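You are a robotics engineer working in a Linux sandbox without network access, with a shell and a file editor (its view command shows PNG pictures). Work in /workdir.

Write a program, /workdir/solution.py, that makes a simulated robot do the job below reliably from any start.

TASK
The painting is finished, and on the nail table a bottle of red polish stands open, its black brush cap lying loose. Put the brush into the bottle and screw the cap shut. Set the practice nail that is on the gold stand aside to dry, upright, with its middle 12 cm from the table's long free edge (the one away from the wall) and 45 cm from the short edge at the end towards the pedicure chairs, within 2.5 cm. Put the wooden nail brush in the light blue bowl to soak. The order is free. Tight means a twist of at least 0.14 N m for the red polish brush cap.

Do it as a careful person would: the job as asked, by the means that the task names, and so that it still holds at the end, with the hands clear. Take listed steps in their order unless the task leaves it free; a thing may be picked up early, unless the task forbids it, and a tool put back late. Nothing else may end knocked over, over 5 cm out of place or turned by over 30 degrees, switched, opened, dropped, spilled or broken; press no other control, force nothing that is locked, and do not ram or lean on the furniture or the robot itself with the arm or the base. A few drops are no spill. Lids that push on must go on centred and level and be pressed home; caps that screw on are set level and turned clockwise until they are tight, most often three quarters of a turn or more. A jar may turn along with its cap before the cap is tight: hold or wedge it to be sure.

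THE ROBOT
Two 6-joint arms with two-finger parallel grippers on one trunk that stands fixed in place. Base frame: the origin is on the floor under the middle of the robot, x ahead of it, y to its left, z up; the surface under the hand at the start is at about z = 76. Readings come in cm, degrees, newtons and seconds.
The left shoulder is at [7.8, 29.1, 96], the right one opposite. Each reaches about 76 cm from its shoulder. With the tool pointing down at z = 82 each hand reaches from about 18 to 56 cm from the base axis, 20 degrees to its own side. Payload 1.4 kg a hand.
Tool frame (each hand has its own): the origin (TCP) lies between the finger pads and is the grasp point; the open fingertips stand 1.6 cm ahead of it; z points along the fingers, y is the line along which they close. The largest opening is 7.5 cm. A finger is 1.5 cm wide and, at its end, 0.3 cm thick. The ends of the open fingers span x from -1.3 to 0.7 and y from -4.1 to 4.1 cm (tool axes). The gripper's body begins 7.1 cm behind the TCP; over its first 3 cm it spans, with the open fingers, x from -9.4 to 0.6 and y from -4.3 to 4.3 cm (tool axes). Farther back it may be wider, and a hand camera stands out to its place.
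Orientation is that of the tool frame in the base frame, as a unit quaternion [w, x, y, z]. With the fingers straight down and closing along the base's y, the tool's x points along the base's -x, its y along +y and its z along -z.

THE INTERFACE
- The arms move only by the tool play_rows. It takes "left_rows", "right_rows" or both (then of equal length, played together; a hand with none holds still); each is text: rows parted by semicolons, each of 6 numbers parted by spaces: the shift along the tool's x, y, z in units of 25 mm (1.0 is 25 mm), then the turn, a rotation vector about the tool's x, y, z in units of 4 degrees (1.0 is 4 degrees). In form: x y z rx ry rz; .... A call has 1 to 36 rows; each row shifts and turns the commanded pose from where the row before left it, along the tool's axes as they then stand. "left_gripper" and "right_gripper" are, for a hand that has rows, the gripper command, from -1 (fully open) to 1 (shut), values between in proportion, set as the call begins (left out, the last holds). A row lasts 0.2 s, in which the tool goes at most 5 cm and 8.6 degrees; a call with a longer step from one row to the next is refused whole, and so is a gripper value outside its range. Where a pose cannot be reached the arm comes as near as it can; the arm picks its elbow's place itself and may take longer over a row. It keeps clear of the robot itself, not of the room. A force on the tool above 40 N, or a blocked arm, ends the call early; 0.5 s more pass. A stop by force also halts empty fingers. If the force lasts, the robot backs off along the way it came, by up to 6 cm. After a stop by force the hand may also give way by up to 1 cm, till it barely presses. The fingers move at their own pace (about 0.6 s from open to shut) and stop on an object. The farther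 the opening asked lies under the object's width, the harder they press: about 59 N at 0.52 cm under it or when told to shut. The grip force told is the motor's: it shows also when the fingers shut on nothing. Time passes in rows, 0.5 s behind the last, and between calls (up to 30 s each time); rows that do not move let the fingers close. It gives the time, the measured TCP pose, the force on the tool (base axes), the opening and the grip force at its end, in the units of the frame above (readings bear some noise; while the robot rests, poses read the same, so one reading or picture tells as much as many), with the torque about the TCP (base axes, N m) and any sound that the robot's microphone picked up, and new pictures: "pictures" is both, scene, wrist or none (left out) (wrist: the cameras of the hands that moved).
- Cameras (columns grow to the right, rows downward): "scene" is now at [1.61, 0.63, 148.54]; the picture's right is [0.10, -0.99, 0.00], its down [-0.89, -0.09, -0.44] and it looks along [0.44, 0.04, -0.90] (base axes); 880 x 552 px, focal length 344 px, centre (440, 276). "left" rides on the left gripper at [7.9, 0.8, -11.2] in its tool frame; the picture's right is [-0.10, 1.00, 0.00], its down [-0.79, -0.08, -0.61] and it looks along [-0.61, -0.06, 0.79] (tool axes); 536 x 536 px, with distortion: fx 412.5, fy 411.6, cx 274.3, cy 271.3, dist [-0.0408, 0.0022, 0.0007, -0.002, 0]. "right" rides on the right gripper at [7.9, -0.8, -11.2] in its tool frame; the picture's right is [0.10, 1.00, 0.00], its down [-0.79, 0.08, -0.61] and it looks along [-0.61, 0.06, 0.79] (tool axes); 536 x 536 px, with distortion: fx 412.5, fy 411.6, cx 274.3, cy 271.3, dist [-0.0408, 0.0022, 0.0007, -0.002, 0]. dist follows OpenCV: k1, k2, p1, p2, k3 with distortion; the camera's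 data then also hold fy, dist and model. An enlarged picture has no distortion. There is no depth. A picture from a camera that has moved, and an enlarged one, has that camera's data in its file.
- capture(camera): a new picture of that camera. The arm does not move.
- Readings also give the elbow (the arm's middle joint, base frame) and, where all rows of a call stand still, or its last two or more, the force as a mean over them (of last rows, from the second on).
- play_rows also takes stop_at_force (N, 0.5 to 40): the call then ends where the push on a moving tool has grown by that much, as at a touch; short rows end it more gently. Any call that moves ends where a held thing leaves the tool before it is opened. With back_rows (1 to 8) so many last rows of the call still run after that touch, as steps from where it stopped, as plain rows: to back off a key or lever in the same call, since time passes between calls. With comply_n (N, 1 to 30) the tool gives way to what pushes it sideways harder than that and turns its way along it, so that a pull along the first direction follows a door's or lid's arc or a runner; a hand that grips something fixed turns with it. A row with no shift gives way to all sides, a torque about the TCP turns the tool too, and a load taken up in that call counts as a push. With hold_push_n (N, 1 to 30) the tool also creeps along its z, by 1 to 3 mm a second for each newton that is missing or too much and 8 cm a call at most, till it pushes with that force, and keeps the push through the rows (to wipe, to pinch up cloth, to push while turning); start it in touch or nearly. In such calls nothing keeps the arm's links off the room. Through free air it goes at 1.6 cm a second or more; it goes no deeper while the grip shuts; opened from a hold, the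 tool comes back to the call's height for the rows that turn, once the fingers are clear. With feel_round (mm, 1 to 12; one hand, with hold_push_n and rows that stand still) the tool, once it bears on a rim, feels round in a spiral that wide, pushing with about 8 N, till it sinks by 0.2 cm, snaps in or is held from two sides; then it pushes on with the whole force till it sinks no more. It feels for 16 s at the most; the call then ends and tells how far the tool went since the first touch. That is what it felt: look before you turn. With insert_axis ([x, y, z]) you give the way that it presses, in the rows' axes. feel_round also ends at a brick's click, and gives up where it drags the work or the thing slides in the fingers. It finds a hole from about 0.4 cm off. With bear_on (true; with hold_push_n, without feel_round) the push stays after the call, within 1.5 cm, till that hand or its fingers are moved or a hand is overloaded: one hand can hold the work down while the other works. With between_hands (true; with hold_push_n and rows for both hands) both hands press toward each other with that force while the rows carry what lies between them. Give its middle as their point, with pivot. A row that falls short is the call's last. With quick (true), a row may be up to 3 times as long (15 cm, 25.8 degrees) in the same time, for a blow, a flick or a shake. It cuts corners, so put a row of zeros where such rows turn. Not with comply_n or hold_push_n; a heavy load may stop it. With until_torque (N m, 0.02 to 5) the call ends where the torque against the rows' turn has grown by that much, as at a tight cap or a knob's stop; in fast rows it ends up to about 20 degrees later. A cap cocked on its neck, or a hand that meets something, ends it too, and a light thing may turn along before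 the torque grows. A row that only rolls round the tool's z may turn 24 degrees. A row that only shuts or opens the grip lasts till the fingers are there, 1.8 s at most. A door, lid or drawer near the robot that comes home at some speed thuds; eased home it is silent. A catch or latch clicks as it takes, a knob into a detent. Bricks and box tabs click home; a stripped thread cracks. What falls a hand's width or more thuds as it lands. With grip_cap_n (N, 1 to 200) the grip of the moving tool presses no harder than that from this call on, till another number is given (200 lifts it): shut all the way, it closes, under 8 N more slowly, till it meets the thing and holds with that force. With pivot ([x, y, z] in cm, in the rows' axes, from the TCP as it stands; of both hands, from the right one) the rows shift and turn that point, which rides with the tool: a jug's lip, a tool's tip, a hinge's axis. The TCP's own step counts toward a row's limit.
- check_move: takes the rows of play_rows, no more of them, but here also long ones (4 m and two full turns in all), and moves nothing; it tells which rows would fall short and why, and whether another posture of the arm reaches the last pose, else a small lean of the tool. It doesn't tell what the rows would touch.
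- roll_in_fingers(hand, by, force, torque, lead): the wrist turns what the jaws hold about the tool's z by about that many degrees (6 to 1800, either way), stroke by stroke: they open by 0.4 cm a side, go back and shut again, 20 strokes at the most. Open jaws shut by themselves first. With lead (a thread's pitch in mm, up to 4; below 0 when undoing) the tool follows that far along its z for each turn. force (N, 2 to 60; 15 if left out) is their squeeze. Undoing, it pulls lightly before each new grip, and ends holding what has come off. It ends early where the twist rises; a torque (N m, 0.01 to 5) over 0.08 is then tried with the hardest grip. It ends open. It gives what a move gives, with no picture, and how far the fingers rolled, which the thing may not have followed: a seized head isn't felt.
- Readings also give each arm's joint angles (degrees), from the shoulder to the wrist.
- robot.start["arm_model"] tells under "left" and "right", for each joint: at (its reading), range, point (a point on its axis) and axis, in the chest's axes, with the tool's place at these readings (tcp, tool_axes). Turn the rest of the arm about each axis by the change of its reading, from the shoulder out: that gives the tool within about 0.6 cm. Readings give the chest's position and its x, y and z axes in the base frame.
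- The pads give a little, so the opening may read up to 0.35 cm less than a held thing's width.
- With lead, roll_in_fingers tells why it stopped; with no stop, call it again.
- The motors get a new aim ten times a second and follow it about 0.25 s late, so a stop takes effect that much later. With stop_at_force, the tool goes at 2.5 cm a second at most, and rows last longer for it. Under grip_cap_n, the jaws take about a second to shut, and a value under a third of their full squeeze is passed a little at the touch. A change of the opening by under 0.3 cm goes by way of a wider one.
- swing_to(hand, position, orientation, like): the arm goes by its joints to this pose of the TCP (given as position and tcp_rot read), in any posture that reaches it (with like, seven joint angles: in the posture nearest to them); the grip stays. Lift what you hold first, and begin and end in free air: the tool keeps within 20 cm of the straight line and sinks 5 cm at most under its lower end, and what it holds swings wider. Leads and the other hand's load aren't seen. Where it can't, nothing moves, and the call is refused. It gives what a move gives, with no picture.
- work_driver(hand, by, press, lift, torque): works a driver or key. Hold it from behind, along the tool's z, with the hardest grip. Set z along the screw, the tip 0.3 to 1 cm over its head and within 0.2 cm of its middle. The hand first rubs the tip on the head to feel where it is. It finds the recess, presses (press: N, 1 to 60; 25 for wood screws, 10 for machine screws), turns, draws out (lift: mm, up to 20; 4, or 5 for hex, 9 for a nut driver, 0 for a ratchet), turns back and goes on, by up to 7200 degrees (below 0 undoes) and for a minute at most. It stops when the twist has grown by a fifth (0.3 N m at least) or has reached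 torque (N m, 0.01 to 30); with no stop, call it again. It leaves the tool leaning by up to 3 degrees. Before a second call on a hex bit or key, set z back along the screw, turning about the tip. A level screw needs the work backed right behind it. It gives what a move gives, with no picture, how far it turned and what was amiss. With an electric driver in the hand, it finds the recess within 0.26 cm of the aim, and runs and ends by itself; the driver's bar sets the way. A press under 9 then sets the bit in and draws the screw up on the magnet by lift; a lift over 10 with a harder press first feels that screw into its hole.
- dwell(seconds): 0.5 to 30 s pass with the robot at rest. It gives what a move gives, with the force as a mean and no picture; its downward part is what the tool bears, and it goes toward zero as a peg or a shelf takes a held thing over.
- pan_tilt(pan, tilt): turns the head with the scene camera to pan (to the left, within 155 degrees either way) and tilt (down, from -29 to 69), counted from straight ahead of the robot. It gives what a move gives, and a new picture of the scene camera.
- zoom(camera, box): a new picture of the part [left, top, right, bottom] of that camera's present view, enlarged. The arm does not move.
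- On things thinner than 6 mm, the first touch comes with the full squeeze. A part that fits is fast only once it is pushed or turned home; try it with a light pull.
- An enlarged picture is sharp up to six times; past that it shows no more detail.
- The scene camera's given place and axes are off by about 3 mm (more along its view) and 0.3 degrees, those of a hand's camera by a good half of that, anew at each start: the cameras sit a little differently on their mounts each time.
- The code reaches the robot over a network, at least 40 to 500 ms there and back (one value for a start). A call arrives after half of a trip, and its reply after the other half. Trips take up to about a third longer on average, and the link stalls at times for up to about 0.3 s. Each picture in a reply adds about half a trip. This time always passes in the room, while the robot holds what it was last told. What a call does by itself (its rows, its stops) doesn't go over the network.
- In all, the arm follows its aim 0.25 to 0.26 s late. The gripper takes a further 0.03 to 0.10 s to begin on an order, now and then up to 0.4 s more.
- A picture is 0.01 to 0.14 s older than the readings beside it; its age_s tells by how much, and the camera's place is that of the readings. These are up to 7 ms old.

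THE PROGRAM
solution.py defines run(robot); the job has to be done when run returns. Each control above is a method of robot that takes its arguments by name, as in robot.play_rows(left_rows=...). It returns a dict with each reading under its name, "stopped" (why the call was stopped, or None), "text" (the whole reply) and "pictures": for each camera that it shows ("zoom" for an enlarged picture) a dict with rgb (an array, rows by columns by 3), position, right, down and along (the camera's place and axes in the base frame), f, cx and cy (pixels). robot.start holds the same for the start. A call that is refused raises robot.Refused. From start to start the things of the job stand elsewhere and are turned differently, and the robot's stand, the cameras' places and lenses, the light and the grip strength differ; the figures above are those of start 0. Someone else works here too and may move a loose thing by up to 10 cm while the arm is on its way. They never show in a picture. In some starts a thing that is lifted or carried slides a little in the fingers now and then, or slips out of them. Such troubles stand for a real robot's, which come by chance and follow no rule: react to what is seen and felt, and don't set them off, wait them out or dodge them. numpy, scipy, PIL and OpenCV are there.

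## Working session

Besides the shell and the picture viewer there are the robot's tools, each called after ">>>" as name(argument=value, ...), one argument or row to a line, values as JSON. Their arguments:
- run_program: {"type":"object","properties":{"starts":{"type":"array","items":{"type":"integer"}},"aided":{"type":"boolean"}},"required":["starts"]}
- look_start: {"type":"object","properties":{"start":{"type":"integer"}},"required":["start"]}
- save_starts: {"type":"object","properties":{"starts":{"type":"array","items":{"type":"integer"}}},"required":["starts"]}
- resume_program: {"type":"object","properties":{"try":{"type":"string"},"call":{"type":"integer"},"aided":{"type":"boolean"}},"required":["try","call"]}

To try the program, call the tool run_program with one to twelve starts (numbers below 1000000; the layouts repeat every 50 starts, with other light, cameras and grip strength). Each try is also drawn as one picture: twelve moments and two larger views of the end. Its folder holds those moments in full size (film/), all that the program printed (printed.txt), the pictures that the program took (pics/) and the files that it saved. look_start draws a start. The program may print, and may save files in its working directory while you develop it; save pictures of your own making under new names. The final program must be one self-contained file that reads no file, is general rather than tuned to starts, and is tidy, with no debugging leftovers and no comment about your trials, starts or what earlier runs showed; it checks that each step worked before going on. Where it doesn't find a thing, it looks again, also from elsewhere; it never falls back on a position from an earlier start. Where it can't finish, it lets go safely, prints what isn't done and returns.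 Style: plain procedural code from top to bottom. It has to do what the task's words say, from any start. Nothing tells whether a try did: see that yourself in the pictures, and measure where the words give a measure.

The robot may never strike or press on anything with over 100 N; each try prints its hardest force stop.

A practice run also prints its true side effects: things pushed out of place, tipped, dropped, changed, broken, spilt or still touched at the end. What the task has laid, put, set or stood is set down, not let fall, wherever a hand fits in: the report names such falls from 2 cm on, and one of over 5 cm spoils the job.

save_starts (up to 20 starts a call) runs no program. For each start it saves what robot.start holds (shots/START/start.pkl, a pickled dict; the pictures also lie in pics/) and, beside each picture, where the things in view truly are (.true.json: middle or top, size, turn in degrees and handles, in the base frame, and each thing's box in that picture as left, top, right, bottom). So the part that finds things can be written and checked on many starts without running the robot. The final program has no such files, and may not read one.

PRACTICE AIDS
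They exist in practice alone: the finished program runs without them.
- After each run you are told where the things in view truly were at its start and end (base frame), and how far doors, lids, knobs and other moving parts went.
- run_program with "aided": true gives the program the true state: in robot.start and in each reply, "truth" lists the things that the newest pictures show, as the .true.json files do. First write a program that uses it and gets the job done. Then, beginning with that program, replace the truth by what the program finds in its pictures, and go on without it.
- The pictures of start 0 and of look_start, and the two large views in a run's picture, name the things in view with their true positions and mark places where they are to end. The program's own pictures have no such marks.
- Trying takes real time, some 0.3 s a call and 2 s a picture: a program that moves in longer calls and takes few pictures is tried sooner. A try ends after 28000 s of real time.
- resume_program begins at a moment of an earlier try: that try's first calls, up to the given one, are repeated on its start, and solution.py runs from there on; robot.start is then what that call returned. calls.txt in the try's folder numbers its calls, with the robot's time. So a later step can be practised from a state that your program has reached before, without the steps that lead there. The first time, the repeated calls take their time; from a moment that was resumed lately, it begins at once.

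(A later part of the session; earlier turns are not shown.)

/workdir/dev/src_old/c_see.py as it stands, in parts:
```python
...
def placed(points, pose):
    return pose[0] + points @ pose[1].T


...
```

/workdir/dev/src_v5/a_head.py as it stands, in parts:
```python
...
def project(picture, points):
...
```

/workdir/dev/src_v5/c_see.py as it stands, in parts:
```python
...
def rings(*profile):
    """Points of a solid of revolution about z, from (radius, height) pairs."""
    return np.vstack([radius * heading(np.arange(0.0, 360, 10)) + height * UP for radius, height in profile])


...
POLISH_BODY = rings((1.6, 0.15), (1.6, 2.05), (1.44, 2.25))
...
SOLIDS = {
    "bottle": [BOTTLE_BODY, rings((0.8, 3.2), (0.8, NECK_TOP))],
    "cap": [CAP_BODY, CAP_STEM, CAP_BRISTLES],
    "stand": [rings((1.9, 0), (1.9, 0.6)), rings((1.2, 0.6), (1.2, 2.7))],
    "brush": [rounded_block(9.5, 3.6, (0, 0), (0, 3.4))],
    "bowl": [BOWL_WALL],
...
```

View /workdir/pics/m2025.png

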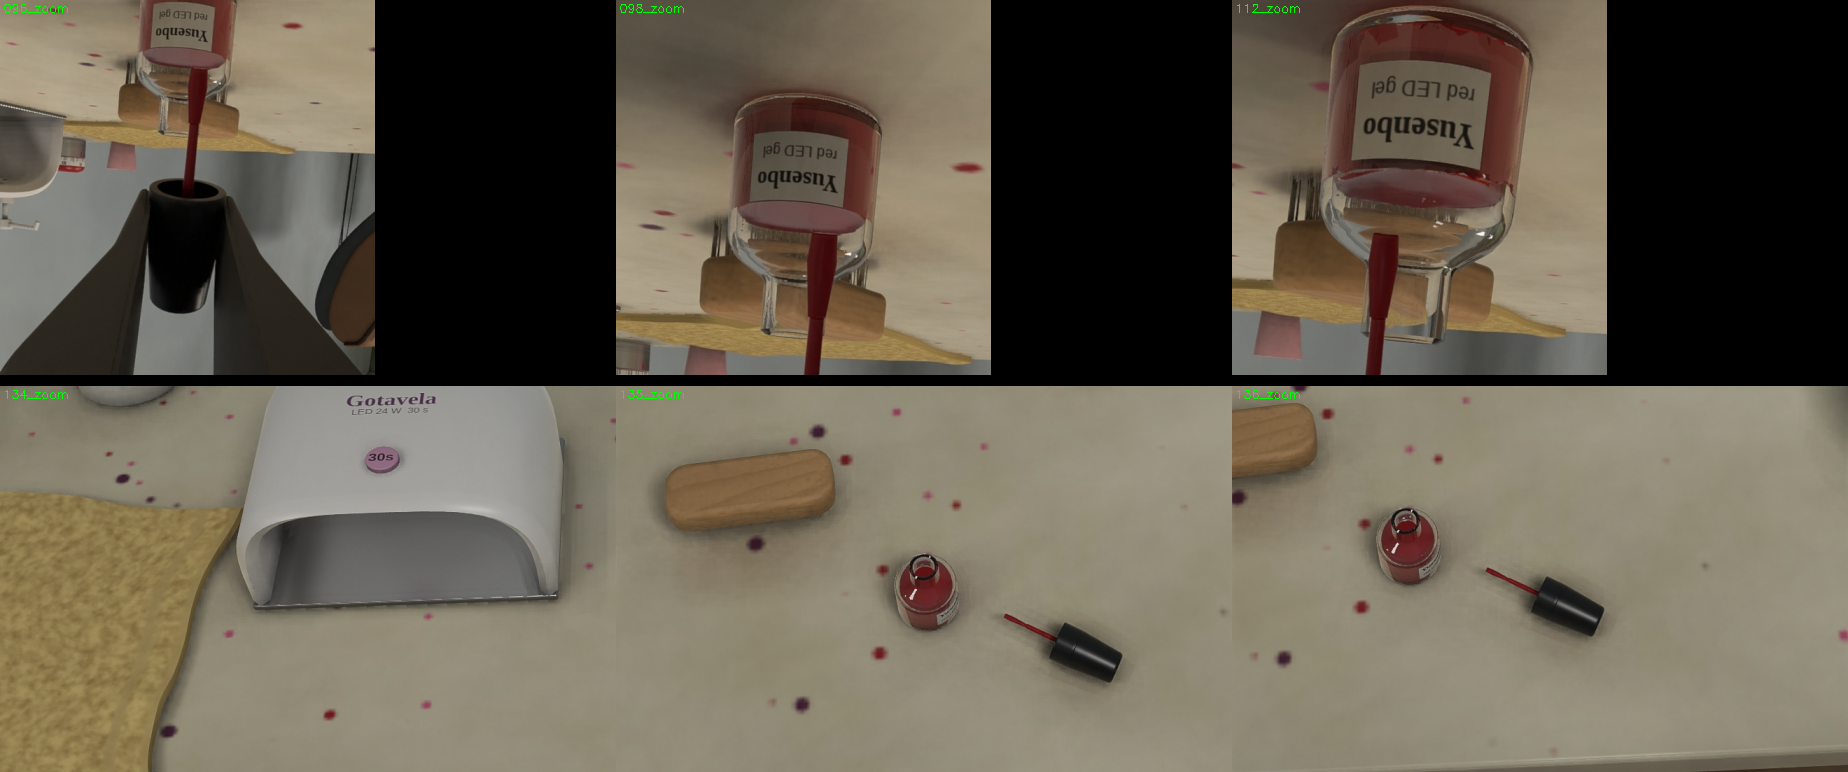

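```bash
cd /workdir; sed -n 1,140p src/c_see.py; cat dev/t_cap.py; ls runs/060_start2025/*.pkl runs/055_start2011/sight*.pkl runs/056_start2014/sight*.pkl runs/056_start2023/sight*.pkl runs/053_start1049/sight*
```

```text
# ---------------------------------------------------------------- shapes and colours of the things

def rings(*profile):
    """Points of a solid of revolution about z, from (radius, height) pairs."""
    return np.vstack([radius * heading(np.arange(0.0, 360, 10)) + height * UP for radius, height in profile])


def rounded_block(length, width, *profile):
    """Points of a block with rounded corners, from (inset, height) pairs."""
    corner = rings(*[(1.25 - inset, height) for inset, height in profile])[::3]
    return np.vstack([corner + [a * (length / 2 - 1.25), b * (width / 2 - 1.25), 0] for a in (-1, 1) for b in (-1, 1)])


NECK_TOP, CAP_SEAT, STEM_LENGTH, CAP_SLANT = 4.9, 4.35, 3.2, 5.0
POLISH = rings((1.44, 2.4))
POLISH_BODY = rings((1.6, 0.15), (1.6, 2.05), (1.44, 2.25))
CAP_BODY = rings((1.08, 0), (1.08, 1.15), (0.85, 3.45), (0.7, 3.6))
CAP_STEM = rings((0.12, 0), (0.12, -1.8))
CAP_BRISTLES = rings((0.15, -1.8), (0.25, -2.75), (0.2, -STEM_LENGTH))
BOTTLE_BODY = rings((1.72, 0), (1.72, 3.2))
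BOWL_WALL = rings((3.5, 0), (6.4, 2.0), (7.1, 5.6), (6.2, 5.6))
# A thing's convex parts: colour, points, and the shares of the outline and of the inside that usually show it.
# Its origin is under its middle; the cap's is in its opening.
PARTS = {
    "pink bottle": [("pink", POLISH, 0.4, 0.4)],
    "coral bottle": [("coral", POLISH, 0.4, 0.4)],
    "capped bottle": [("black", CAP_BODY + 4.2 * UP, 0.7, 0.4), ("red", POLISH, 0.2, 0.25)],
    "bottle": [("red", POLISH, 0.55, 0.4), ("dark", rings((0.76, 4.85)), 0.7, 0.1)],
    "cap": [("black", CAP_BODY, 0.7, 0.4), ("reddish", CAP_BRISTLES, 0.7, 0.3)],
    "stand": [("gold", rings((1.82, 0), (1.84, 0.45), (1.7, 0.6)), 0.6, 0.4)],
    "brush": [("wood", rounded_block(9.5, 3.6, (0.2, 1.4), (0, 1.8), (0, 2.9), (0.45, 3.4)), 0.6, 0.4)],
    "bowl": [("blue", rings((6.95, 5.5)), 0.7, 0.4)],
}
SHUT_BOTTLES = {"capped bottle", "pink bottle", "coral bottle"}
BOTTLES = SHUT_BOTTLES | {"bottle"}
# Convex solids that hold each thing whole, for keeping clear of it.
SOLIDS = {
    "bottle": [BOTTLE_BODY, rings((0.8, 3.2), (0.8, NECK_TOP))],
    "cap": [CAP_BODY, CAP_STEM, CAP_BRISTLES],
    "stand": [rings((1.9, 0), (1.9, 0.6)), rings((1.2, 0.6), (1.2, 2.7))],
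    "brush": [rounded_block(9.5, 3.6, (0, 0), (0, 3.4))],
    "bowl": [BOWL_WALL],
    **dict.fromkeys(SHUT_BOTTLES, [BOTTLE_BODY, rings((1.1, 3.2), (1.1, 7.8))]),
}


def resting_pose(name, x, y, yaw=0.0):
    """The pose of a thing at rest on the table; the cap lies with its brush towards yaw."""
    if name == "cap":
        return spun(pose_at([x, y, TABLE_Z + 1.19], turn([0, -90 - CAP_SLANT, 0])), yaw)
    return pose_at([x, y, TABLE_Z], turn(yaw * UP))


def log_colours(picture):
    """Red and blue against green, and brightness, as logarithms."""
    level = np.log(cv2.GaussianBlur(picture["rgb"].astype(np.float32), (0, 0), 0.8) + 8)
    return np.stack([level[..., 0] - level[..., 1], level[..., 2] - level[..., 1], level.max(2)], -1)


def common_tint(colours, start=None):
    """The colour that most of the brighter ones among these share, or the like one nearest to start."""
    colours = colours[colours[:, 2] >= np.percentile(colours[:, 2], 95) - 0.5]
    if start is None:
        counts, reds, blues = np.histogram2d(colours[:, 0], colours[:, 1], 50, [[-0.4, 0.6], [-0.7, 0.3]])
        i, j = np.unravel_index(ndimage.uniform_filter(counts, 3).argmax(), counts.shape)
        start = [reds[i] + 0.01, blues[j] + 0.01]
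    tint = np.r_[start[:2], np.median(colours[:, 2])]
    for _ in range(2):
        near = np.linalg.norm(colours[:, :2] - tint[:2], axis=1) < 0.04
        if near.sum() > 30:
            tint = np.median(colours[near], 0)
    return tint


def tinted(world, camera, picture):
    """The picture with its colours told against the table top's, which takes out light and colour cast."""
    colours = log_colours(picture)
    if camera not in world["tints"]:
        rows, columns = np.indices(colours.shape[:2])[:, ::6, ::6].reshape(2, -1)
        ground = on_table(picture, np.c_[columns, rows])
        near = np.hypot(*ground[:, :2].T) < 80 if world["table"] is None else table_margin(world, ground) > 0
        world["tints"][camera] = common_tint(colours[rows[near], columns[near]])
    colours -= common_tint(colours[::4, ::4].reshape(-1, 3), world["tints"][camera])
    clipped = (picture["rgb"][..., 0] > 248) & (picture["rgb"][..., 2] < 240)
    colours[clipped, 0] = np.maximum(colours[clipped, 0], 0)
    return {**picture, "colours": colours}


def paint(picture, colour):
    """How surely each pixel has this colour: above zero inside, below zero outside."""
    if colour not in picture:
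        red, blue, light = np.moveaxis(picture["colours"], 2, 0)
        tests = {
            "table": lambda: [0.045 - abs(red), 0.05 - abs(blue + 0.01), (light + 0.65) / 3],
            "towel": lambda: [red - 0.01, 0.14 - red, -0.04 - blue, (light + 0.65) / 3],
            "red": lambda: [red - 0.33, 2 * (blue - 0.04 * red), 2 * (0.46 * red - blue)],
            "reddish": lambda: [red - 0.3],
            "pink": lambda: [red - 0.25, 2 * (blue - 0.48 * red)],
            "coral": lambda: [red - 0.36, 2 * (0.02 * red - blue), 2 * (blue + 0.4 * red)],
            "gold": lambda: [-0.3 - blue, -2 * red - blue, 4 * (red - 0.125)],
            "wood": lambda: [2 * (red - 0.09), -0.6 * red - blue, blue + 1.9 * red, 0.36 - red],
            "blue": lambda: [2 * (-0.08 - red), red + 0.32, blue - 0.02, 0.3 - blue, (light + 0.7) / 3],
            "dark": lambda: [0.55 - np.exp(light), 0.5 - red],
            "black": lambda: [0.42 - np.exp(light), 0.3 - abs(red), blue + 0.2],
        }
        picture[colour] = np.min(tests[colour](), 0).astype(np.float32)
    return picture[colour]


def sample(image, pixels):
    return cv2.remap(image, pixels.astype(np.float32), None, cv2.INTER_LINEAR, borderMode=cv2.BORDER_REPLICATE)


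def outline_edges(picture, colour, points, reach):
    """Probe round a convex part's outline for the edge of its colour, within reach cm.

    Gives the probes as blends of the points, their outward directions in cm per pixel,
    the pixels of the edge, and at which probes it was found."""
    pixels = project(picture, points)
    hull = cv2.convexHull(pixels.astype(np.float32), returnPoints=False)[:, 0]
    sides = pixels[np.roll(hull, -1)] - pixels[hull]
    arc = np.r_[0, np.cumsum(np.linalg.norm(sides, axis=1))]
    index, share = np.divmod(np.interp((np.arange(64) + 0.5) / 64 * arc[-1], arc, np.arange(len(arc))), 1)
    index = index.astype(int) % len(hull)
    blends = np.zeros((64, len(points)))
    blends[np.arange(64), hull[index]] = 1 - share
    blends[np.arange(64), np.roll(hull, -1)[index]] += share
    outward = unit(sides[index][:, ::-1] * [1, -1] + 1e-9)
    scale = picture["f"] / max((points.mean(0) - picture["position"]) @ picture["along"], 1.0)
    steps = np.linspace(-1, 1, 41) * max(reach * scale, 2.5)
    probes = blends @ pixels
    values = sample(paint(picture, colour), probes[:, None] + steps[:, None] * outward[:, None])
    crossing = (values[:, :-1] > 0) & (values[:, 1:] <= 0)
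    at = steps[:-1] + (steps[1] - steps[0]) * values[:, :-1] / np.maximum(values[:, :-1] - values[:, 1:], 1e-6)
    at = np.where(crossing, at, 1e4)
    nearest = at[np.arange(64), abs(at).argmin(1)]
    return blends, outward / scale, probes + nearest[:, None] * outward, crossing.any(1) & in_frame(picture, probes)


def fit_outline(pictures, parts, pose_of, start, leeway, reaches=(1.0, 0.6, 0.3, 0.2, 0.15)):
exec(open('dev/load.py').read())
import sys
ims=[]
for f in sys.argv[1:]:
    picture,tool,held,truth=pickle.load(open(f,'rb'))
    picture['colours']=picture['colours'].astype(np.float32)
    def pose_of(n): return tool@nudged(np.eye(4),n)@held
    numbers, shares = fit_outline([picture], PARTS["cap"], pose_of, np.zeros(6), [0.5, 0.3, 0.5, 2, 8, 2],(1.0, 0.6, 0.3, 0.2, 0.12, 0.08, 0.06))
    print(numbers,shares)
    im=picture['rgb'][...,::-1].copy()
    im=(255*(im/255.)**0.6).astype(np.uint8)
    for c,pts,*_ in PARTS['cap']:
        h=cv2.convexHull(np.round((project(picture,placed(pts,pose_of(numbers))))).astype(np.int32))
        cv2.polylines(im,[h],True,(0,255,0),1)
    ims.append(im)
cv2.imwrite('pics/a.png',np.hstack(ims))
runs/053_start1049/sight169.pkl
runs/053_start1049/sight234.pkl
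runs/053_start1049/sight268.pkl
runs/053_start1049/sight326.pkl
runs/053_start1049/sight435.pkl
runs/053_start1049/sight472.pkl
runs/053_start1049/sight504.pkl
runs/053_start1049/sight612.pkl
runs/055_start2011/sight144.pkl
runs/055_start2011/sight170.pkl
runs/055_start2011/sight243.pkl
runs/055_start2011/sight254.pkl
runs/055_start2011/sight340.pkl
runs/056_start2014/sight149.pkl
runs/056_start2014/sight162.pkl
runs/056_start2014/sight193.pkl
runs/056_start2014/sight249.pkl
runs/056_start2014/sight482.pkl
runs/056_start2014/sight496.pkl
runs/056_start2014/sight610.pkl
runs/056_start2023/sight134.pkl
runs/056_start2023/sight184.pkl
runs/056_start2023/sight283.pkl
runs/056_start2023/sight302.pkl
runs/056_start2023/sight326.pkl
runs/056_start2023/sight371.pkl
runs/060_start2025/cap122.pkl
runs/060_start2025/cap129.pkl
runs/060_start2025/cap227.pkl
runs/060_start2025/cap234.pkl
runs/060_start2025/sight129.pkl
runs/060_start2025/sight145.pkl
runs/060_start2025/sight234.pkl
runs/060_start2025/sight249.pkl
runs/060_start2025/sight272.pkl
runs/060_start2025/sight331.pkl
runs/060_start2025/world063.pkl
runs/060_start2025/world099.pkl
runs/060_start2025/world170.pkl
runs/060_start2025/world203.pkl
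runs/060_start2025/world304.pkl
runs/060_start2025/world499.pkl
runs/060_start2025/world522.pkl
runs/060_start2025/world561.pkl
runs/060_start2025/world590.pkl
runs/060_start2025/world625.pkl
runs/060_start2025/world658.pkl
runs/060_start2025/world695.pkl
```

```bash
cd /workdir; sed -n 140,175p src/c_see.py; cat > dev/t_sight2.py <<'EOF'
exec(open('dev/load.py').read())
import sys
ims=[]
for f in sys.argv[2:]:
    picture,tool,load,foot,truth=pickle.load(open(f,'rb'))
    im=picture['rgb'][...,::-1].copy()
    im=(255*(im/255.)**0.6).astype(np.uint8)
    for pts in SOLIDS['cap']:
        h=cv2.convexHull(np.round((project(picture,placed(pts,tool@load['pose'])))).astype(np.int32))
        cv2.polylines(im,[h],True,(0,255,0),1)
    for pts in [POLISH_BODY, rings((0.76,3.9),(0.76,4.9))]:
        h=cv2.convexHull(np.round((project(picture,pts+foot))).astype(np.int32))
        cv2.polylines(im,[h],True,(255,0,0),1)
    cv2.putText(im,f[9:],(5,15),0,0.5,(0,255,255))
    ims.append(cv2.resize(im,(450,450),interpolation=cv2.INTER_AREA))
    print(f, 'camera over foot', (picture['position']-foot).round(1), truth)
c=int(sys.argv[1])
while len(ims)%c: ims.append(ims[0]*0)
cv2.imwrite('pics/a.png',np.vstack([np.hstack(ims[i:i+c]) for i in range(0,len(ims),c)]))
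EOF
python3 dev/t_sight2.py 4 runs/060_start2025/sight{129,145}.pkl runs/055_start2011/sight{144,170}.pkl runs/056_start2023/sight{134,184}.pkl runs/053_start1049/sight{169,234}.pkl runs/056_start2014/sight{149,162,193,249}.pkl; for r in 055_start2011 056_start2023 053_start1049 056_start2014; do echo == $r;  grep -E "^  dab|^ sight|^ entered|^ in hand|pushed" runs/$r/more.txt | cut -c1-110 | head -18; done
```

```text
def fit_outline(pictures, parts, pose_of, start, leeway, reaches=(1.0, 0.6, 0.3, 0.2, 0.15)):
    """Adjust the numbers of a pose until the parts' outlines lie on the pictures' colour edges.

    Gives the numbers, and for each picture and part the share of its outline that was found."""
    start = np.array(start, float)
    numbers = start.copy()
    for reach in reaches:
        probes = [(picture, points, outline_edges(picture, colour, placed(points, pose_of(numbers)), reach))
                  for picture in pictures for colour, points, *_ in parts]

        def misses(trial):
            pose = pose_of(trial)
            return [((project(picture, blends[found] @ placed(points, pose)) - edge[found]) * outward[found]).sum(1)
                    for picture, points, (blends, outward, edge, found) in probes]

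        miss = np.concatenate(misses(numbers))
        slopes = np.stack([(np.concatenate(misses(numbers + 0.02 * step)) - miss) / 0.02
                           for step in np.eye(len(numbers))], 1)
        prior = np.diag((0.15 / np.array(leeway, float)) ** 2)
        change = np.zeros(len(numbers))
        for _ in range(5):
            weighted = slopes.T / (1 + ((miss + slopes @ change) / (0.25 * reach)) ** 2)
            change = np.linalg.solve(weighted @ slopes + prior, prior @ (start - numbers) - weighted @ miss)
        numbers = numbers + change
    shares = [(abs(miss) < 0.8 * reaches[-1]).sum() / 64 for miss in misses(numbers)]
    return numbers, np.reshape(shares, (len(pictures), len(parts)))


def silhouette(picture, solids, grow=0.0):
    mask = np.zeros(picture["rgb"].shape[:2], np.uint8)
    for points in solids:
        depths = (points - picture["position"]) @ picture["along"]
        if depths.min() > 1:
            hull = cv2.convexHull(np.round(project(picture, points)).astype(np.int32))
            cv2.fillConvexPoly(mask, hull, 1)
            cv2.polylines(mask, [hull], True, 1, 1 + int(2 * grow * picture["f"] / depths.mean()))
runs/060_start2025/sight129.pkl camera over foot [-10.1 -16.8   6.8] None
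runs/060_start2025/sight145.pkl camera over foot [ -6.8 -12.5   5.6] None
runs/055_start2011/sight144.pkl camera over foot [-18.9  -4.4   7.4] None
runs/055_start2011/sight170.pkl camera over foot [-14.3  -3.4   6.1] None
runs/056_start2023/sight134.pkl camera over foot [-18.8  -5.4   7.2] None
runs/056_start2023/sight184.pkl camera over foot [-14.1  -3.9   6.1] None
runs/053_start1049/sight169.pkl camera over foot [-19.1   3.    6.9] None
runs/053_start1049/sight234.pkl camera over foot [-14.2   2.9   6.6] None
runs/056_start2014/sight149.pkl camera over foot [-11.7  15.3   7.2] None
runs/056_start2014/sight162.pkl camera over foot [-8.4 11.3  6.2] None
runs/056_start2014/sight193.pkl camera over foot [-8.4 11.3  6. ] None
runs/056_start2014/sight249.pkl camera over foot [-8.4 11.3  6. ] None
== 055_start2011
 in hand [-0.09 -0.06 0. 0.77 -1.95 -1.33] [0.55 0.94] tilt 93.16 None
 in hand [-0.01 0.06 -0.03 0. -1.11 -0.07] [0.56 0.94] tilt 0.96 None
 sight [0.03 0. -0.] [0.72] [-5.63 -0.98 8.62]
  dab 0 [0. 0.] [0.01 0.06 4.23] [0.2 0.33 3.58] None
  dab 1 [-0.1 -0.05] [-0.16 -0.12 3.84] [-0.09 0.01 3.6] None
  dab 2 [0.2 -0.03] [0.2 0.05 4.08] [0.24 0.06 3.62] None
  dab 3 [-0.35 -0.05] [-0.41 -0.23 3.59] [-0.5 -0.11 2.68] None
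 entered [0.03 0.01 -0.01]
 sight [0.15 -0.01 0.32] [0.38] [-1.09 -0.01 6.8]
  dab 0 [0. 0.] [0.05 0.33 1.32] [0.13 0.2 0.27] None
  dab 1 [0. 0.] [-0.02 -0.06 0.57] [0.09 0.19 0.39] None
  dab 2 [-0.1 -0.03] [-0.22 -0.27 0.78] [-0.12 -0.18 -0.5] None
 pushed [-0.03 0.06 0.07] None
 in hand [-0.02 -0.09 0.2 0.17 -1.37 -0.2] [0.59 0.94] tilt 94.15 None
 in hand [-0.05 0.06 -0.06 -0.11 0.25 0.12] [0.67 0.75] tilt 0.54 None
 sight [-0. 0.05 0.03] [0.61] [-5.04 -3.45 8.05]
  dab 0 [0. 0.] [0.03 -0.14 3.82] [-0.06 -0.11 2.91] None
 entered [-0.02 -0.12 -0.41]
== 056_start2023
 in hand [-0.18 0.12 0.1 -0.44 -1.89 0.68] [0.45 0.94] tilt 93.41 None
 in hand [0.13 -0.15 0.07 0.24 1.85 -0.24] [0.56 0.91] tilt 1.73 None
 sight [0.02 0.08 0.03] [0.75] [-5.71 -1.55 8.46]
  dab 0 [0. 0.] [-0.05 0.09 4.26] [0.23 0.31 3.67] None
  dab 1 [-0.1 -0.05] [-0.13 -0.06 4.02] [-0.04 0.16 3.61] None
  dab 2 [0.22 -0.03] [0.14 0.09 3.88] [0.19 0.1 3.65] None
  dab 3 [-0.28 -0.1] [-0.31 -0.25 3.91] [-0.25 -0.23 3.63] None
  dab 4 [0.05 -0.12] [0.01 -0.07 4.14] [0.06 -0.09 3.61] None
  dab 5 [-0.35 -0.03] [-0.42 -0.2 3.74] [-0.27 -0.09 3.63] None
  dab 6 [0.4 0.05] [0.4 0.13 4.27] [0.42 0.14 3.58] None
  dab 7 [-0.33 0.05] [-0.34 -0.09 3.75] [-0.32 0.03 3.67] None
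  dab 8 [0.3 -0.07] [0.24 0.02 4.12] [0.29 0.07 3.61] None
  dab 9 [-0.62 -0.1] [-0.68 -0.23 3.76] [-0.57 -0.22 2.9] None
 entered [0.15 0.26 0.68]
 sight [0.12 -0.13 0.14] [0.42] [-1.08 0.12 7.78]
  dab 0 [0. 0.] [-0.11 0.54 1.41] [0.06 0.39 0.4] None
  dab 1 [0. 0.] [0.03 -0.1 0.78] [0.06 -0.13 0.42] None
  dab 2 [-0.05 0.03] [0.05 -0.06 0.72] [0.03 0.03 0.41] None
== 053_start1049
 in hand [-0.15 -0.42 -0.14 0.99 -1.38 -1.35] [0.33 0.48] tilt 93.91 None
 in hand [0.1 -0.02 0.01 0.35 -1.22 -0.58] [0.56 0.48] tilt 1.50 None
 sight [0.07 0.08 0.02] [0.64] [-5.58 1.31 8.38]
  dab 0 [0. 0.] [0.03 0.17 4.37] [0.36 0.45 3.39] None
  dab 1 [-0.03 0.] [-0.21 -0.14 3.76] [-0.05 -0.02 3.46] None
  dab 2 [0.18 -0.03] [0.1 0.08 4.03] [0.18 0.09 3.55] None
  dab 3 [-0.28 0.1] [-0.28 -0.01 3.82] [-0.18 0.11 3.57] None
  dab 4 [0.27 -0.1] [0.32 0.03 4.13] [0.34 0.01 3.51] None
  dab 5 [0.15 -0.15] [-0.01 -0.15 3.68] [0.22 -0.18 3.53] None
  dab 6 [-0.45 0.07] [-0.47 -0.14 3.8] [-0.4 -0.07 3.59] None
  dab 7 [0.45 -0.15] [0.27 -0.16 3.77] [0.37 -0. 3.58] None
  dab 8 [-0.4 0.18] [-0.33 0.19 4.01] [-0.21 0.18 2.58] None
 entered [0.16 0.35 0.7]
 sight [0.01 -0.03 0.03] [0.36] [-0.55 1.23 7.88]
  dab 0 [0. 0.] [0.08 0.74 1.63] [0.22 0.54 0.74] None
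  dab 1 [0. 0.] [-0.16 -0.18 0.99] [-0.06 -0.12 0.71] None
  dab 2 [0.03 0.] [0.08 -0.03 1.08] [0.15 0.05 0.7] None
  dab 3 [-0.07 0.03] [-0.07 -0.07 0.92] [-0.04 -0.09 0.72] None
== 056_start2014
 in hand [0. 0.05 -0.08 0. -2.79 -0.08] [0.47 0.53] tilt 92.31 None
 in hand [-0.06 0.11 -0.03 0.02 0.49 -0.13] [0.5 0.52] tilt 0.71 None
 sight [-0.02 -0.04 0.04] [0.75] [-3.62 4.29 8.2]
  dab 0 [0. 0.] [0.09 -0.01 4.22] [0.12 -0.06 3.] None
 entered [0.07 -0.05 0.22]
 sight [-0.12 -0.23 0.14] [0.64] [-0.25 0.5 7.17]
  dab 0 [0. 0.] [0.02 -0.08 1.07] [0.43 -0.21 0.54] None
  dab 1 [0. 0.] [-0.04 -0.01 1.02] [0.35 -0.1 0.47] None
  dab 2 [-0.03 0.03] [-0.1 0.07 0.76] [0.01 0.01 0.45] None
  dab 3 [0. -0.1] [-0.13 -0.08 0.78] [0.03 -0.11 0.49] None
  dab 4 [-0.12 0.15] [-0.18 0.12 0.79] [-0.03 0.07 0.48] None
 entered [0.07 -0.04 0.06]
 sight [0.11 0.01 0.1] [0.84] [-0.49 0.29 7.06]
  dab 0 [0. 0.] [0.02 -0.08 1.08] [0.38 -0.26 0.48] None
  dab 1 [0. 0.] [0.13 0.02 0.99] [0.34 -0.19 0.43] None
  dab 2 [0. 0.] [-0.12 0.18 0.58] [0.02 0.11 0.41] None
  dab 3 [0. -0.03] [-0.23 0.04 0.61] [-0.13 -0.04 0.43] None
  dab 4 [0.03 -0.03] [-0.01 -0.08 0.87] [0.13 -0.21 0.43] None
```

View /workdir/pics/a.png

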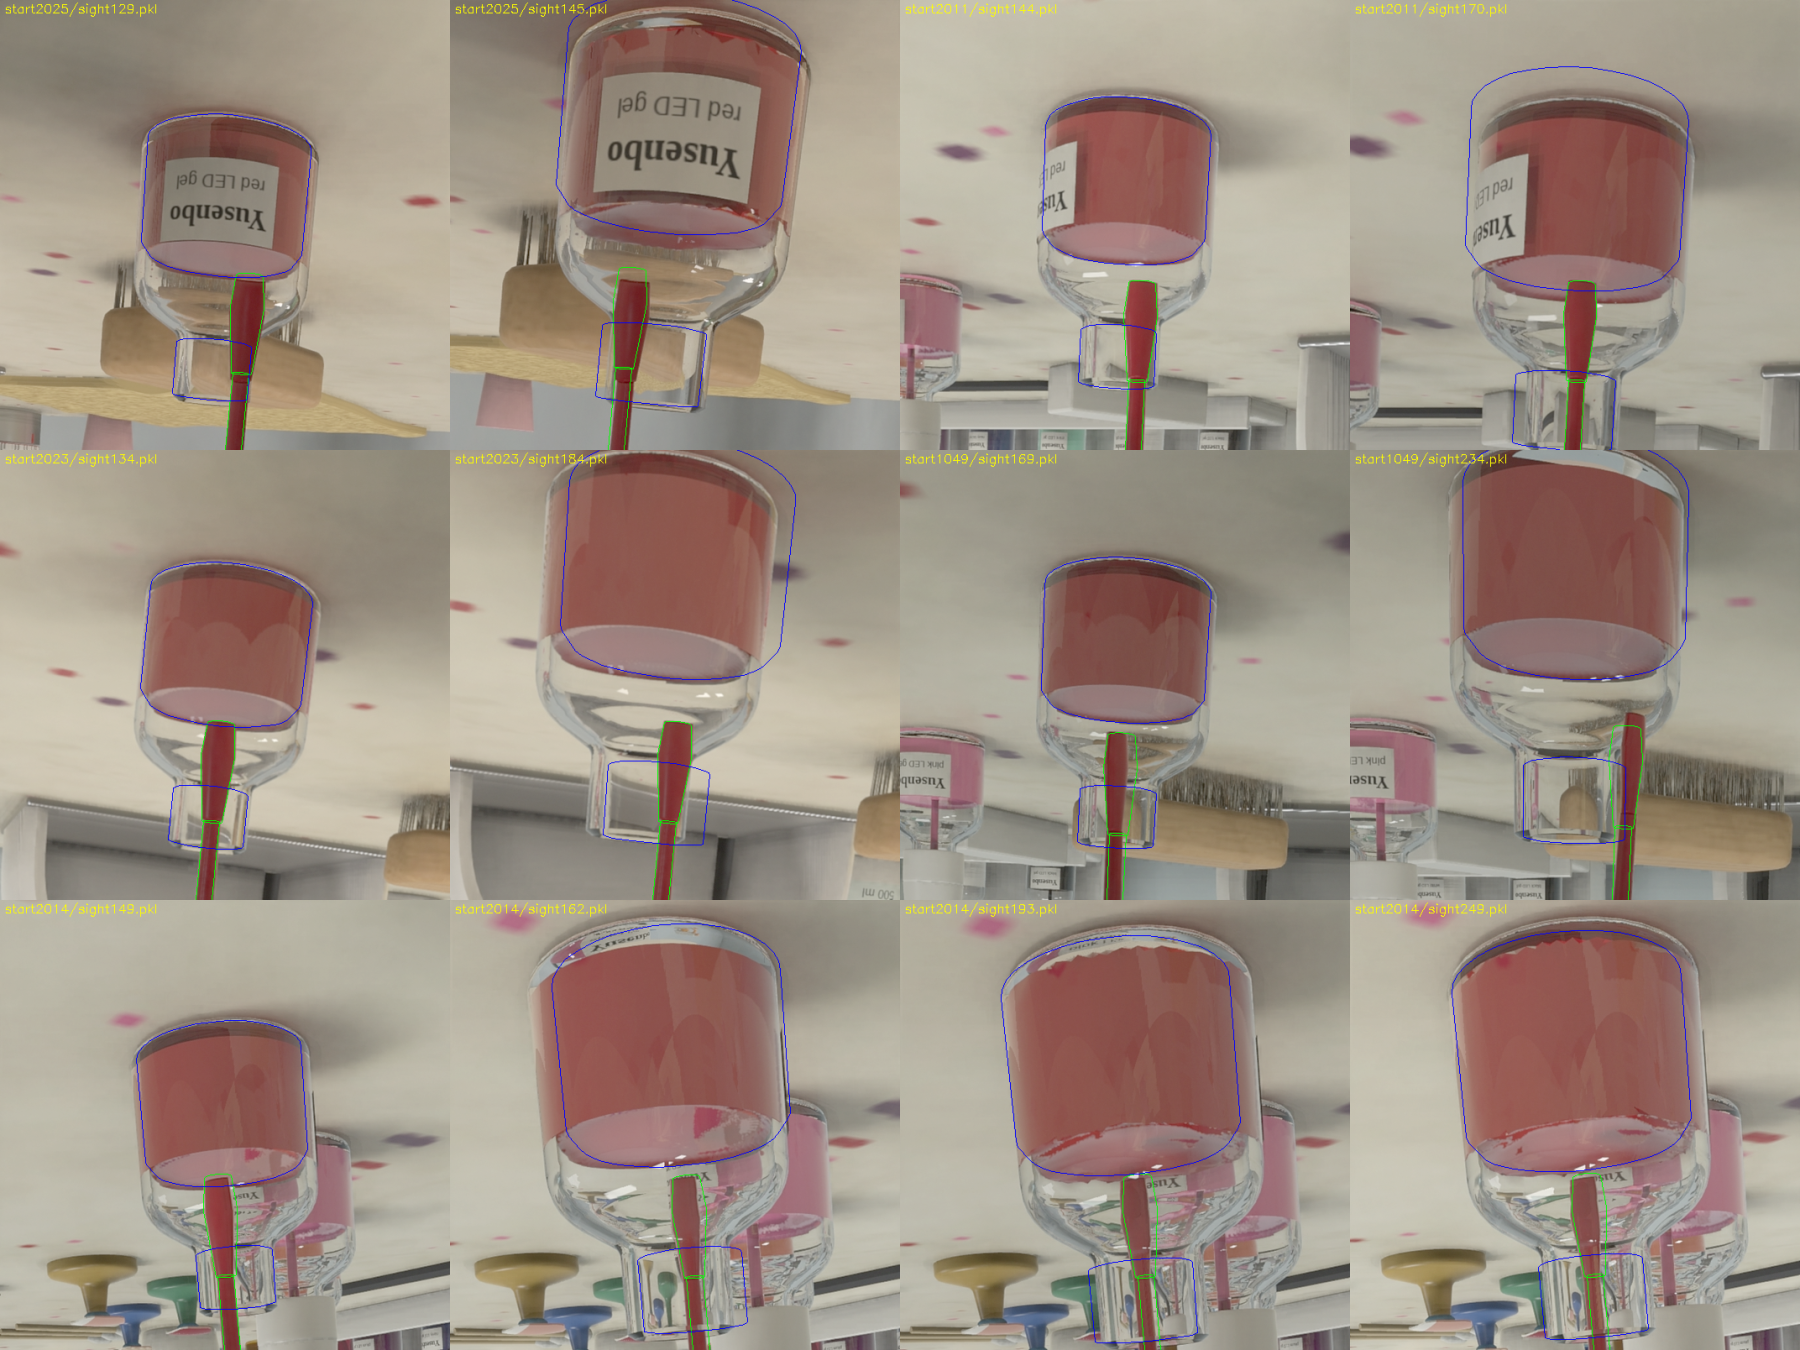

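```bash
cd /workdir; sed -n 80,100p runs/060_start2025/calls.txt; cat > solution.py <<'EOF'
def run(robot):
    for cam in ('right', 'scene'):
        r = robot.capture(camera=cam)
    r = robot.capture(camera='right')
    print([(x['name'], x['centre'], x['tilt']) for x in r['truth'] if x['name'].startswith('red')], r['right_position'])
    import numpy as np
    p = robot.capture(camera='scene')['pictures']['scene']
    l = (np.array([34, 1.4, 83]) - p['position']) @ np.stack([p['right'], p['down'], p['along']], 1)
    u, v = p['cx'] + p['f'] * l[0] / l[2], p['cy'] + p['f'] * l[1] / l[2]
    robot.zoom(camera='scene', box=[int(u - 73), int(v - 46), int(u + 73), int(v + 46)])
EOF
```

```text
80 129.6 s capture
81 129.7 s zoom
82 129.9 s capture
83 130.0 s zoom
84 132.0 s play_rows
85 132.1 s capture
86 133.1 s play_rows
87 134.5 s play_rows
88 136.1 s play_rows
89 137.4 s play_rows
90 139.2 s play_rows
91 141.0 s play_rows
92 142.4 s play_rows
93 143.5 s play_rows
94 145.3 s play_rows
95 145.3 s capture
96 145.4 s zoom
97 146.9 s play_rows
98 148.4 s play_rows
99 150.4 s play_rows
100 152.0 s play_rows
```

>>> resume_program(
  try="060_start2025",
  call=87,
  aided=true,
)

```text
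start 2025: the program crashed; ended at 135 s after 3 calls; force stops 0; side effects: polish red cap is still touched; picture: runs/061_start2025/film.png
truly, at the start (base frame, cm): red polish middle [34.3, 1.4, 78.4], turned -25.0 degrees; practice nail on the gold stand middle [51.5, -7.3, 77.3], turned -88.0 degrees; nail table top [60.5, -7.5, 76.0], turned 0.0 degrees; nail brush middle [41.1, 13.1, 77.7], turned 96.0 degrees; soak bowl middle [42.0, -30.2, 78.8], turned 7.0 degrees; red polish brush cap middle [40.3, -10.1, 77.1], turned 0.0 degrees; pink polish brush cap middle [55.0, 0.0, 80.2], turned -90.0 degrees; pink polish middle [55.0, 0.0, 78.4], turned -90.0 degrees; coral polish brush cap middle [61.0, -7.0, 80.2], turned -70.0 degrees; practice nail on the grey stand middle [54.7, -23.5, 77.3], turned 0.0 degrees; coral polish middle [61.0, -7.0, 78.4], turned -70.0 degrees; practice nail on the black stand middle [55.9, -31.0, 77.3], turned 0.0 degrees
truly, at the end (base frame, cm): red polish middle [34.3, 1.4, 78.4], turned -25.0 degrees; practice nail on the gold stand middle [51.5, -7.3, 77.3], turned -88.0 degrees; nail table top [60.5, -7.5, 76.0], turned 0.0 degrees; nail brush middle [41.1, 13.1, 77.7], turned 96.0 degrees; soak bowl middle [42.0, -30.2, 78.8], turned 7.0 degrees; red polish brush cap middle [34.4, 1.4, 85.0], turned 137.0 degrees; pink polish brush cap middle [55.0, 0.0, 80.2], turned -90.0 degrees; pink polish middle [55.0, 0.0, 78.4], turned -90.0 degrees; coral polish brush cap middle [61.0, -7.0, 80.2], turned -70.0 degrees; coral polish middle [61.0, -7.0, 78.4], turned -70.0 degrees; practice nail on the grey stand middle [54.7, -23.5, 77.3], turned 0.0 degrees; practice nail on the green stand middle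 [65.0, -20.0, 77.3], turned 0.0 degrees; practice nail on the black stand middle [55.9, -31.0, 77.3], turned 0.0 degrees; nail lamp key middle [71.0, 20.0, 85.9], slid to -0.0 (shut 0.0, open 0.2); white buffer block middle [75.0, -3.0, 77.2], turned 25.0 degrees
truly, parts that move: sanitiser spray trigger turns from 0 (shut) to 20 (open) degrees: -0 at the start, -0 to -0 on the way, -0 at the end; nail lamp key slides from 0 (shut) to 2 (open) mm: -0 at the start, -0 to -0 on the way, -0 at the end
Traceback (most recent call last):
  File "solution.py", line 5, in run
    print([(x['name'], x['centre'], x['tilt']) for x in r['truth'] if x['name'].startswith('red')], r['right_position'])
                                                                                                    ~^^^^^^^^^^^^^^^^^^
KeyError: 'right_position'
```

>>> resume_program(
  try="060_start2025",
  call=89,
  aided=true,
)

```text
start 2025: the program crashed; ended at 138 s after 3 calls; force stops 0; side effects: polish red cap is still touched; picture: runs/062_start2025/film.png
truly, at the start (base frame, cm): red polish middle [34.3, 1.4, 78.4], turned -25.0 degrees; practice nail on the gold stand middle [51.5, -7.3, 77.3], turned -88.0 degrees; nail table top [60.5, -7.5, 76.0], turned 0.0 degrees; nail brush middle [41.1, 13.1, 77.7], turned 96.0 degrees; soak bowl middle [42.0, -30.2, 78.8], turned 7.0 degrees; red polish brush cap middle [40.3, -10.1, 77.1], turned 0.0 degrees; pink polish brush cap middle [55.0, 0.0, 80.2], turned -90.0 degrees; pink polish middle [55.0, 0.0, 78.4], turned -90.0 degrees; coral polish brush cap middle [61.0, -7.0, 80.2], turned -70.0 degrees; practice nail on the grey stand middle [54.7, -23.5, 77.3], turned 0.0 degrees; coral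 polish middle [61.0, -7.0, 78.4], turned -70.0 degrees; practice nail on the black stand middle [55.9, -31.0, 77.3], turned 0.0 degrees
truly, at the end (base frame, cm): red polish middle [34.5, 1.6, 78.6], turned -25.0 degrees; practice nail on the gold stand middle [51.5, -7.3, 77.3], turned -88.0 degrees; nail table top [60.5, -7.5, 76.0], turned 0.0 degrees; nail brush middle [41.1, 13.1, 77.7], turned 96.0 degrees; soak bowl middle [42.0, -30.2, 78.8], turned 7.0 degrees; red polish brush cap middle [34.7, 1.7, 84.4], turned 137.0 degrees; pink polish brush cap middle [55.0, 0.0, 80.2], turned -90.0 degrees; pink polish middle [55.0, 0.0, 78.4], turned -90.0 degrees; coral polish brush cap middle [61.0, -7.0, 80.2], turned -70.0 degrees; coral polish middle [61.0, -7.0, 78.4], turned -70.0 degrees; practice nail on the grey stand middle [54.7, -23.5, 77.3], turned 0.0 degrees; practice nail on the green stand middle [65.0, -20.0, 77.3], turned 0.0 degrees; practice nail on the black stand middle [55.9, -31.0, 77.3], turned 0.0 degrees; nail lamp key middle [71.0, 20.0, 85.9], slid to -0.0 (shut 0.0, open 0.2); white buffer block middle [75.0, -3.0, 77.2], turned 25.0 degrees
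truly, parts that move: nail lamp key slides from 0 (shut) to 2 (open) mm: -0 at the start, -0 to -0 on the way, -0 at the end
Traceback (most recent call last):
  File "solution.py", line 5, in run
    print([(x['name'], x['centre'], x['tilt']) for x in r['truth'] if x['name'].startswith('red')], r['right_position'])
                                                                                                    ~^^^^^^^^^^^^^^^^^^
KeyError: 'right_position'
```

>>> resume_program(
  try="060_start2025",
  call=91,
  aided=true,
)

```text
start 2025: the program crashed; ended at 141 s after 3 calls; force stops 0; side effects: polish red cap is still touched; picture: runs/063_start2025/film.png
truly, at the start (base frame, cm): red polish middle [34.3, 1.4, 78.4], turned -25.0 degrees; practice nail on the gold stand middle [51.5, -7.3, 77.3], turned -88.0 degrees; nail table top [60.5, -7.5, 76.0], turned 0.0 degrees; nail brush middle [41.1, 13.1, 77.7], turned 96.0 degrees; soak bowl middle [42.0, -30.2, 78.8], turned 7.0 degrees; red polish brush cap middle [40.3, -10.1, 77.1], turned 0.0 degrees; pink polish brush cap middle [55.0, 0.0, 80.2], turned -90.0 degrees; pink polish middle [55.0, 0.0, 78.4], turned -90.0 degrees; coral polish brush cap middle [61.0, -7.0, 80.2], turned -70.0 degrees; practice nail on the grey stand middle [54.7, -23.5, 77.3], turned 0.0 degrees; coral polish middle [61.0, -7.0, 78.4], turned -70.0 degrees; practice nail on the black stand middle [55.9, -31.0, 77.3], turned 0.0 degrees
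truly, at the end (base frame, cm): red polish middle [34.3, 1.4, 78.4], turned -25.0 degrees; practice nail on the gold stand middle [51.5, -7.3, 77.3], turned -88.0 degrees; nail table top [60.5, -7.5, 76.0], turned 0.0 degrees; nail brush middle [41.1, 13.1, 77.7], turned 96.0 degrees; soak bowl middle [42.0, -30.2, 78.8], turned 7.0 degrees; red polish brush cap middle [34.2, 1.1, 84.7], turned 137.0 degrees; pink polish brush cap middle [55.0, 0.0, 80.2], turned -90.0 degrees; pink polish middle [55.0, 0.0, 78.4], turned -90.0 degrees; coral polish brush cap middle [61.0, -7.0, 80.2], turned -70.0 degrees; coral polish middle [61.0, -7.0, 78.4], turned -70.0 degrees; practice nail on the grey stand middle [54.7, -23.5, 77.3], turned 0.0 degrees; practice nail on the green stand middle [65.0, -20.0, 77.3], turned 0.0 degrees; practice nail on the black stand middle [55.9, -31.0, 77.3], turned 0.0 degrees; nail lamp key middle [71.0, 20.0, 85.9], slid to -0.0 (shut 0.0, open 0.2); white buffer block middle [75.0, -3.0, 77.2], turned 25.0 degrees
truly, parts that move: nail lamp key slides from 0 (shut) to 2 (open) mm: -0 at the start, -0 to -0 on the way, -0 at the end
Traceback (most recent call last):
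  File "solution.py", line 5, in run
    print([(x['name'], x['centre'], x['tilt']) for x in r['truth'] if x['name'].startswith('red')], r['right_position'])
                                                                                                    ~^^^^^^^^^^^^^^^^^^
KeyError: 'right_position'
```

```bash
cd /workdir; sed -i "s/, r\['right_position'\])/)/; s/print(\[(x\['name'\], x\['centre'\], x\['tilt'\]) for/print([x for/" solution.py; cat solution.py | head -6
```

```text
def run(robot):
    for cam in ('right', 'scene'):
        r = robot.capture(camera=cam)
    r = robot.capture(camera='right')
    print([x for x in r['truth'] if x['name'].startswith('red')])
    import numpy as np
```

>>> resume_program(
  try="060_start2025",
  call=87,
  aided=true,
)

```text
start 2025: the program ran to its end; ended at 135 s after 5 calls; force stops 0; side effects: polish red cap is still touched; picture: runs/064_start2025/film.png
truly, at the start (base frame, cm): red polish middle [34.3, 1.4, 78.4], turned -25.0 degrees; practice nail on the gold stand middle [51.5, -7.3, 77.3], turned -88.0 degrees; nail table top [60.5, -7.5, 76.0], turned 0.0 degrees; nail brush middle [41.1, 13.1, 77.7], turned 96.0 degrees; soak bowl middle [42.0, -30.2, 78.8], turned 7.0 degrees; red polish brush cap middle [40.3, -10.1, 77.1], turned 0.0 degrees; pink polish brush cap middle [55.0, 0.0, 80.2], turned -90.0 degrees; pink polish middle [55.0, 0.0, 78.4], turned -90.0 degrees; coral polish brush cap middle [61.0, -7.0, 80.2], turned -70.0 degrees; practice nail on the grey stand middle [54.7, -23.5, 77.3], turned 0.0 degrees; coral polish middle [61.0, -7.0, 78.4], turned -70.0 degrees; practice nail on the black stand middle [55.9, -31.0, 77.3], turned 0.0 degrees
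truly, at the end (base frame, cm): red polish middle [34.3, 1.4, 78.4], turned -25.0 degrees; practice nail on the gold stand middle [51.5, -7.3, 77.3], turned -88.0 degrees; nail table top [60.5, -7.5, 76.0], turned 0.0 degrees; nail brush middle [41.1, 13.1, 77.7], turned 96.0 degrees; soak bowl middle [42.0, -30.2, 78.8], turned 7.0 degrees; red polish brush cap middle [34.4, 1.4, 85.0], turned 137.0 degrees; pink polish brush cap middle [55.0, 0.0, 80.2], turned -90.0 degrees; pink polish middle [55.0, 0.0, 78.4], turned -90.0 degrees; coral polish brush cap middle [61.0, -7.0, 80.2], turned -70.0 degrees; coral polish middle [61.0, -7.0, 78.4], turned -70.0 degrees; practice nail on the grey stand middle [54.7, -23.5, 77.3], turned 0.0 degrees; practice nail on the green stand middle [65.0, -20.0, 77.3], turned 0.0 degrees; practice nail on the black stand middle [55.9, -31.0, 77.3], turned 0.0 degrees; nail lamp key middle [71.0, 20.0, 85.9], slid to -0.0 (shut 0.0, open 0.2); white buffer block middle [75.0, -3.0, 77.2], turned 25.0 degrees
truly, parts that move: nail lamp key slides from 0 (shut) to 2 (open) mm: -0 at the start, -0 to -0 on the way, -0 at the end
[{'name': 'red polish', 'centre': [34.3, 1.4, 78.4], 'size': [3.4, 3.4, 4.9], 'yaw': -25.0, 'tilt': 0, 'foot_top_z': [76.0, 80.9]}, {'name': 'red polish brush cap', 'centre': [34.4, 1.4, 85.0], 'size': [2.2, 2.2, 6.8], 'yaw': 137.0, 'tilt': 14, 'foot_top_z': [81.4, 88.6]}]
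```

>>> resume_program(
  try="060_start2025",
  call=91,
  aided=true,
)

```text
start 2025: the program ran to its end; ended at 141 s after 5 calls; force stops 0; side effects: polish red cap is still touched; picture: runs/065_start2025/film.png
truly, at the start (base frame, cm): red polish middle [34.3, 1.4, 78.4], turned -25.0 degrees; practice nail on the gold stand middle [51.5, -7.3, 77.3], turned -88.0 degrees; nail table top [60.5, -7.5, 76.0], turned 0.0 degrees; nail brush middle [41.1, 13.1, 77.7], turned 96.0 degrees; soak bowl middle [42.0, -30.2, 78.8], turned 7.0 degrees; red polish brush cap middle [40.3, -10.1, 77.1], turned 0.0 degrees; pink polish brush cap middle [55.0, 0.0, 80.2], turned -90.0 degrees; pink polish middle [55.0, 0.0, 78.4], turned -90.0 degrees; coral polish brush cap middle [61.0, -7.0, 80.2], turned -70.0 degrees; practice nail on the grey stand middle [54.7, -23.5, 77.3], turned 0.0 degrees; coral polish middle [61.0, -7.0, 78.4], turned -70.0 degrees; practice nail on the black stand middle [55.9, -31.0, 77.3], turned 0.0 degrees
truly, at the end (base frame, cm): red polish middle [34.3, 1.4, 78.4], turned -25.0 degrees; practice nail on the gold stand middle [51.5, -7.3, 77.3], turned -88.0 degrees; nail table top [60.5, -7.5, 76.0], turned 0.0 degrees; nail brush middle [41.1, 13.1, 77.7], turned 96.0 degrees; soak bowl middle [42.0, -30.2, 78.8], turned 7.0 degrees; red polish brush cap middle [34.2, 1.0, 84.6], turned 136.0 degrees; pink polish brush cap middle [55.0, 0.0, 80.2], turned -90.0 degrees; pink polish middle [55.0, 0.0, 78.4], turned -90.0 degrees; coral polish brush cap middle [61.0, -7.0, 80.2], turned -70.0 degrees; coral polish middle [61.0, -7.0, 78.4], turned -70.0 degrees; practice nail on the grey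 stand middle [54.7, -23.5, 77.3], turned 0.0 degrees; practice nail on the green stand middle [65.0, -20.0, 77.3], turned 0.0 degrees; practice nail on the black stand middle [55.9, -31.0, 77.3], turned 0.0 degrees; nail lamp key middle [71.0, 20.0, 85.9], slid to -0.0 (shut 0.0, open 0.2); white buffer block middle [75.0, -3.0, 77.2], turned 25.0 degrees
truly, parts that move: nail lamp key slides from 0 (shut) to 2 (open) mm: -0 at the start, -0 to -0 on the way, -0 at the end
[{'name': 'red polish', 'centre': [34.3, 1.4, 78.4], 'size': [3.4, 3.4, 4.9], 'yaw': -25.0, 'tilt': 0, 'foot_top_z': [76.0, 80.9]}, {'name': 'red polish brush cap', 'centre': [34.2, 1.0, 84.6], 'size': [2.2, 2.2, 6.8], 'yaw': 136.0, 'tilt': 14, 'foot_top_z': [81.0, 88.2]}]
```

```bash
cd /workdir; cat dev/load.py; cp dev/final_v5.py solution.py; python3 dev/t_cap.py runs/060_start2025/cap{122,129}.pkl runs/056_start2023/cap134.pkl runs/059_start2023/cap13*.pkl 2>&1 | tail; ls runs/056_start2023/cap* runs/059_start2023/cap*; ls runs/*/cap*.pkl | wc -l
```

```text
import glob
for _f_ in ['src/a_head.py','src/dbg.py']+sorted(glob.glob('src/[b-z]_*.py')): exec(compile(open(_f_).read(),_f_,'exec'))
np.set_printoptions(linewidth=200,suppress=True,precision=2)
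def note(*a,level=1):
    if level<=LEVEL: print(*[_f(x) for x in a])
[-0.14  0.02  0.06 -0.03 -0.93  0.02] [[0.2  0.58]]
[ 0.03  0.06  0.24 -0.09  1.96  0.08] [[0.41 0.86]]
[ 0.13 -0.15  0.07  0.24  1.85 -0.24] [[0.56 0.91]]
[-0.04  0.04 -0.06  0.68  0.7  -1.2 ] [[0.48 0.78]]
runs/056_start2023/cap125.pkl
runs/056_start2023/cap134.pkl
runs/056_start2023/cap276.pkl
runs/056_start2023/cap283.pkl
runs/059_start2023/cap123.pkl
runs/059_start2023/cap133.pkl
393
```

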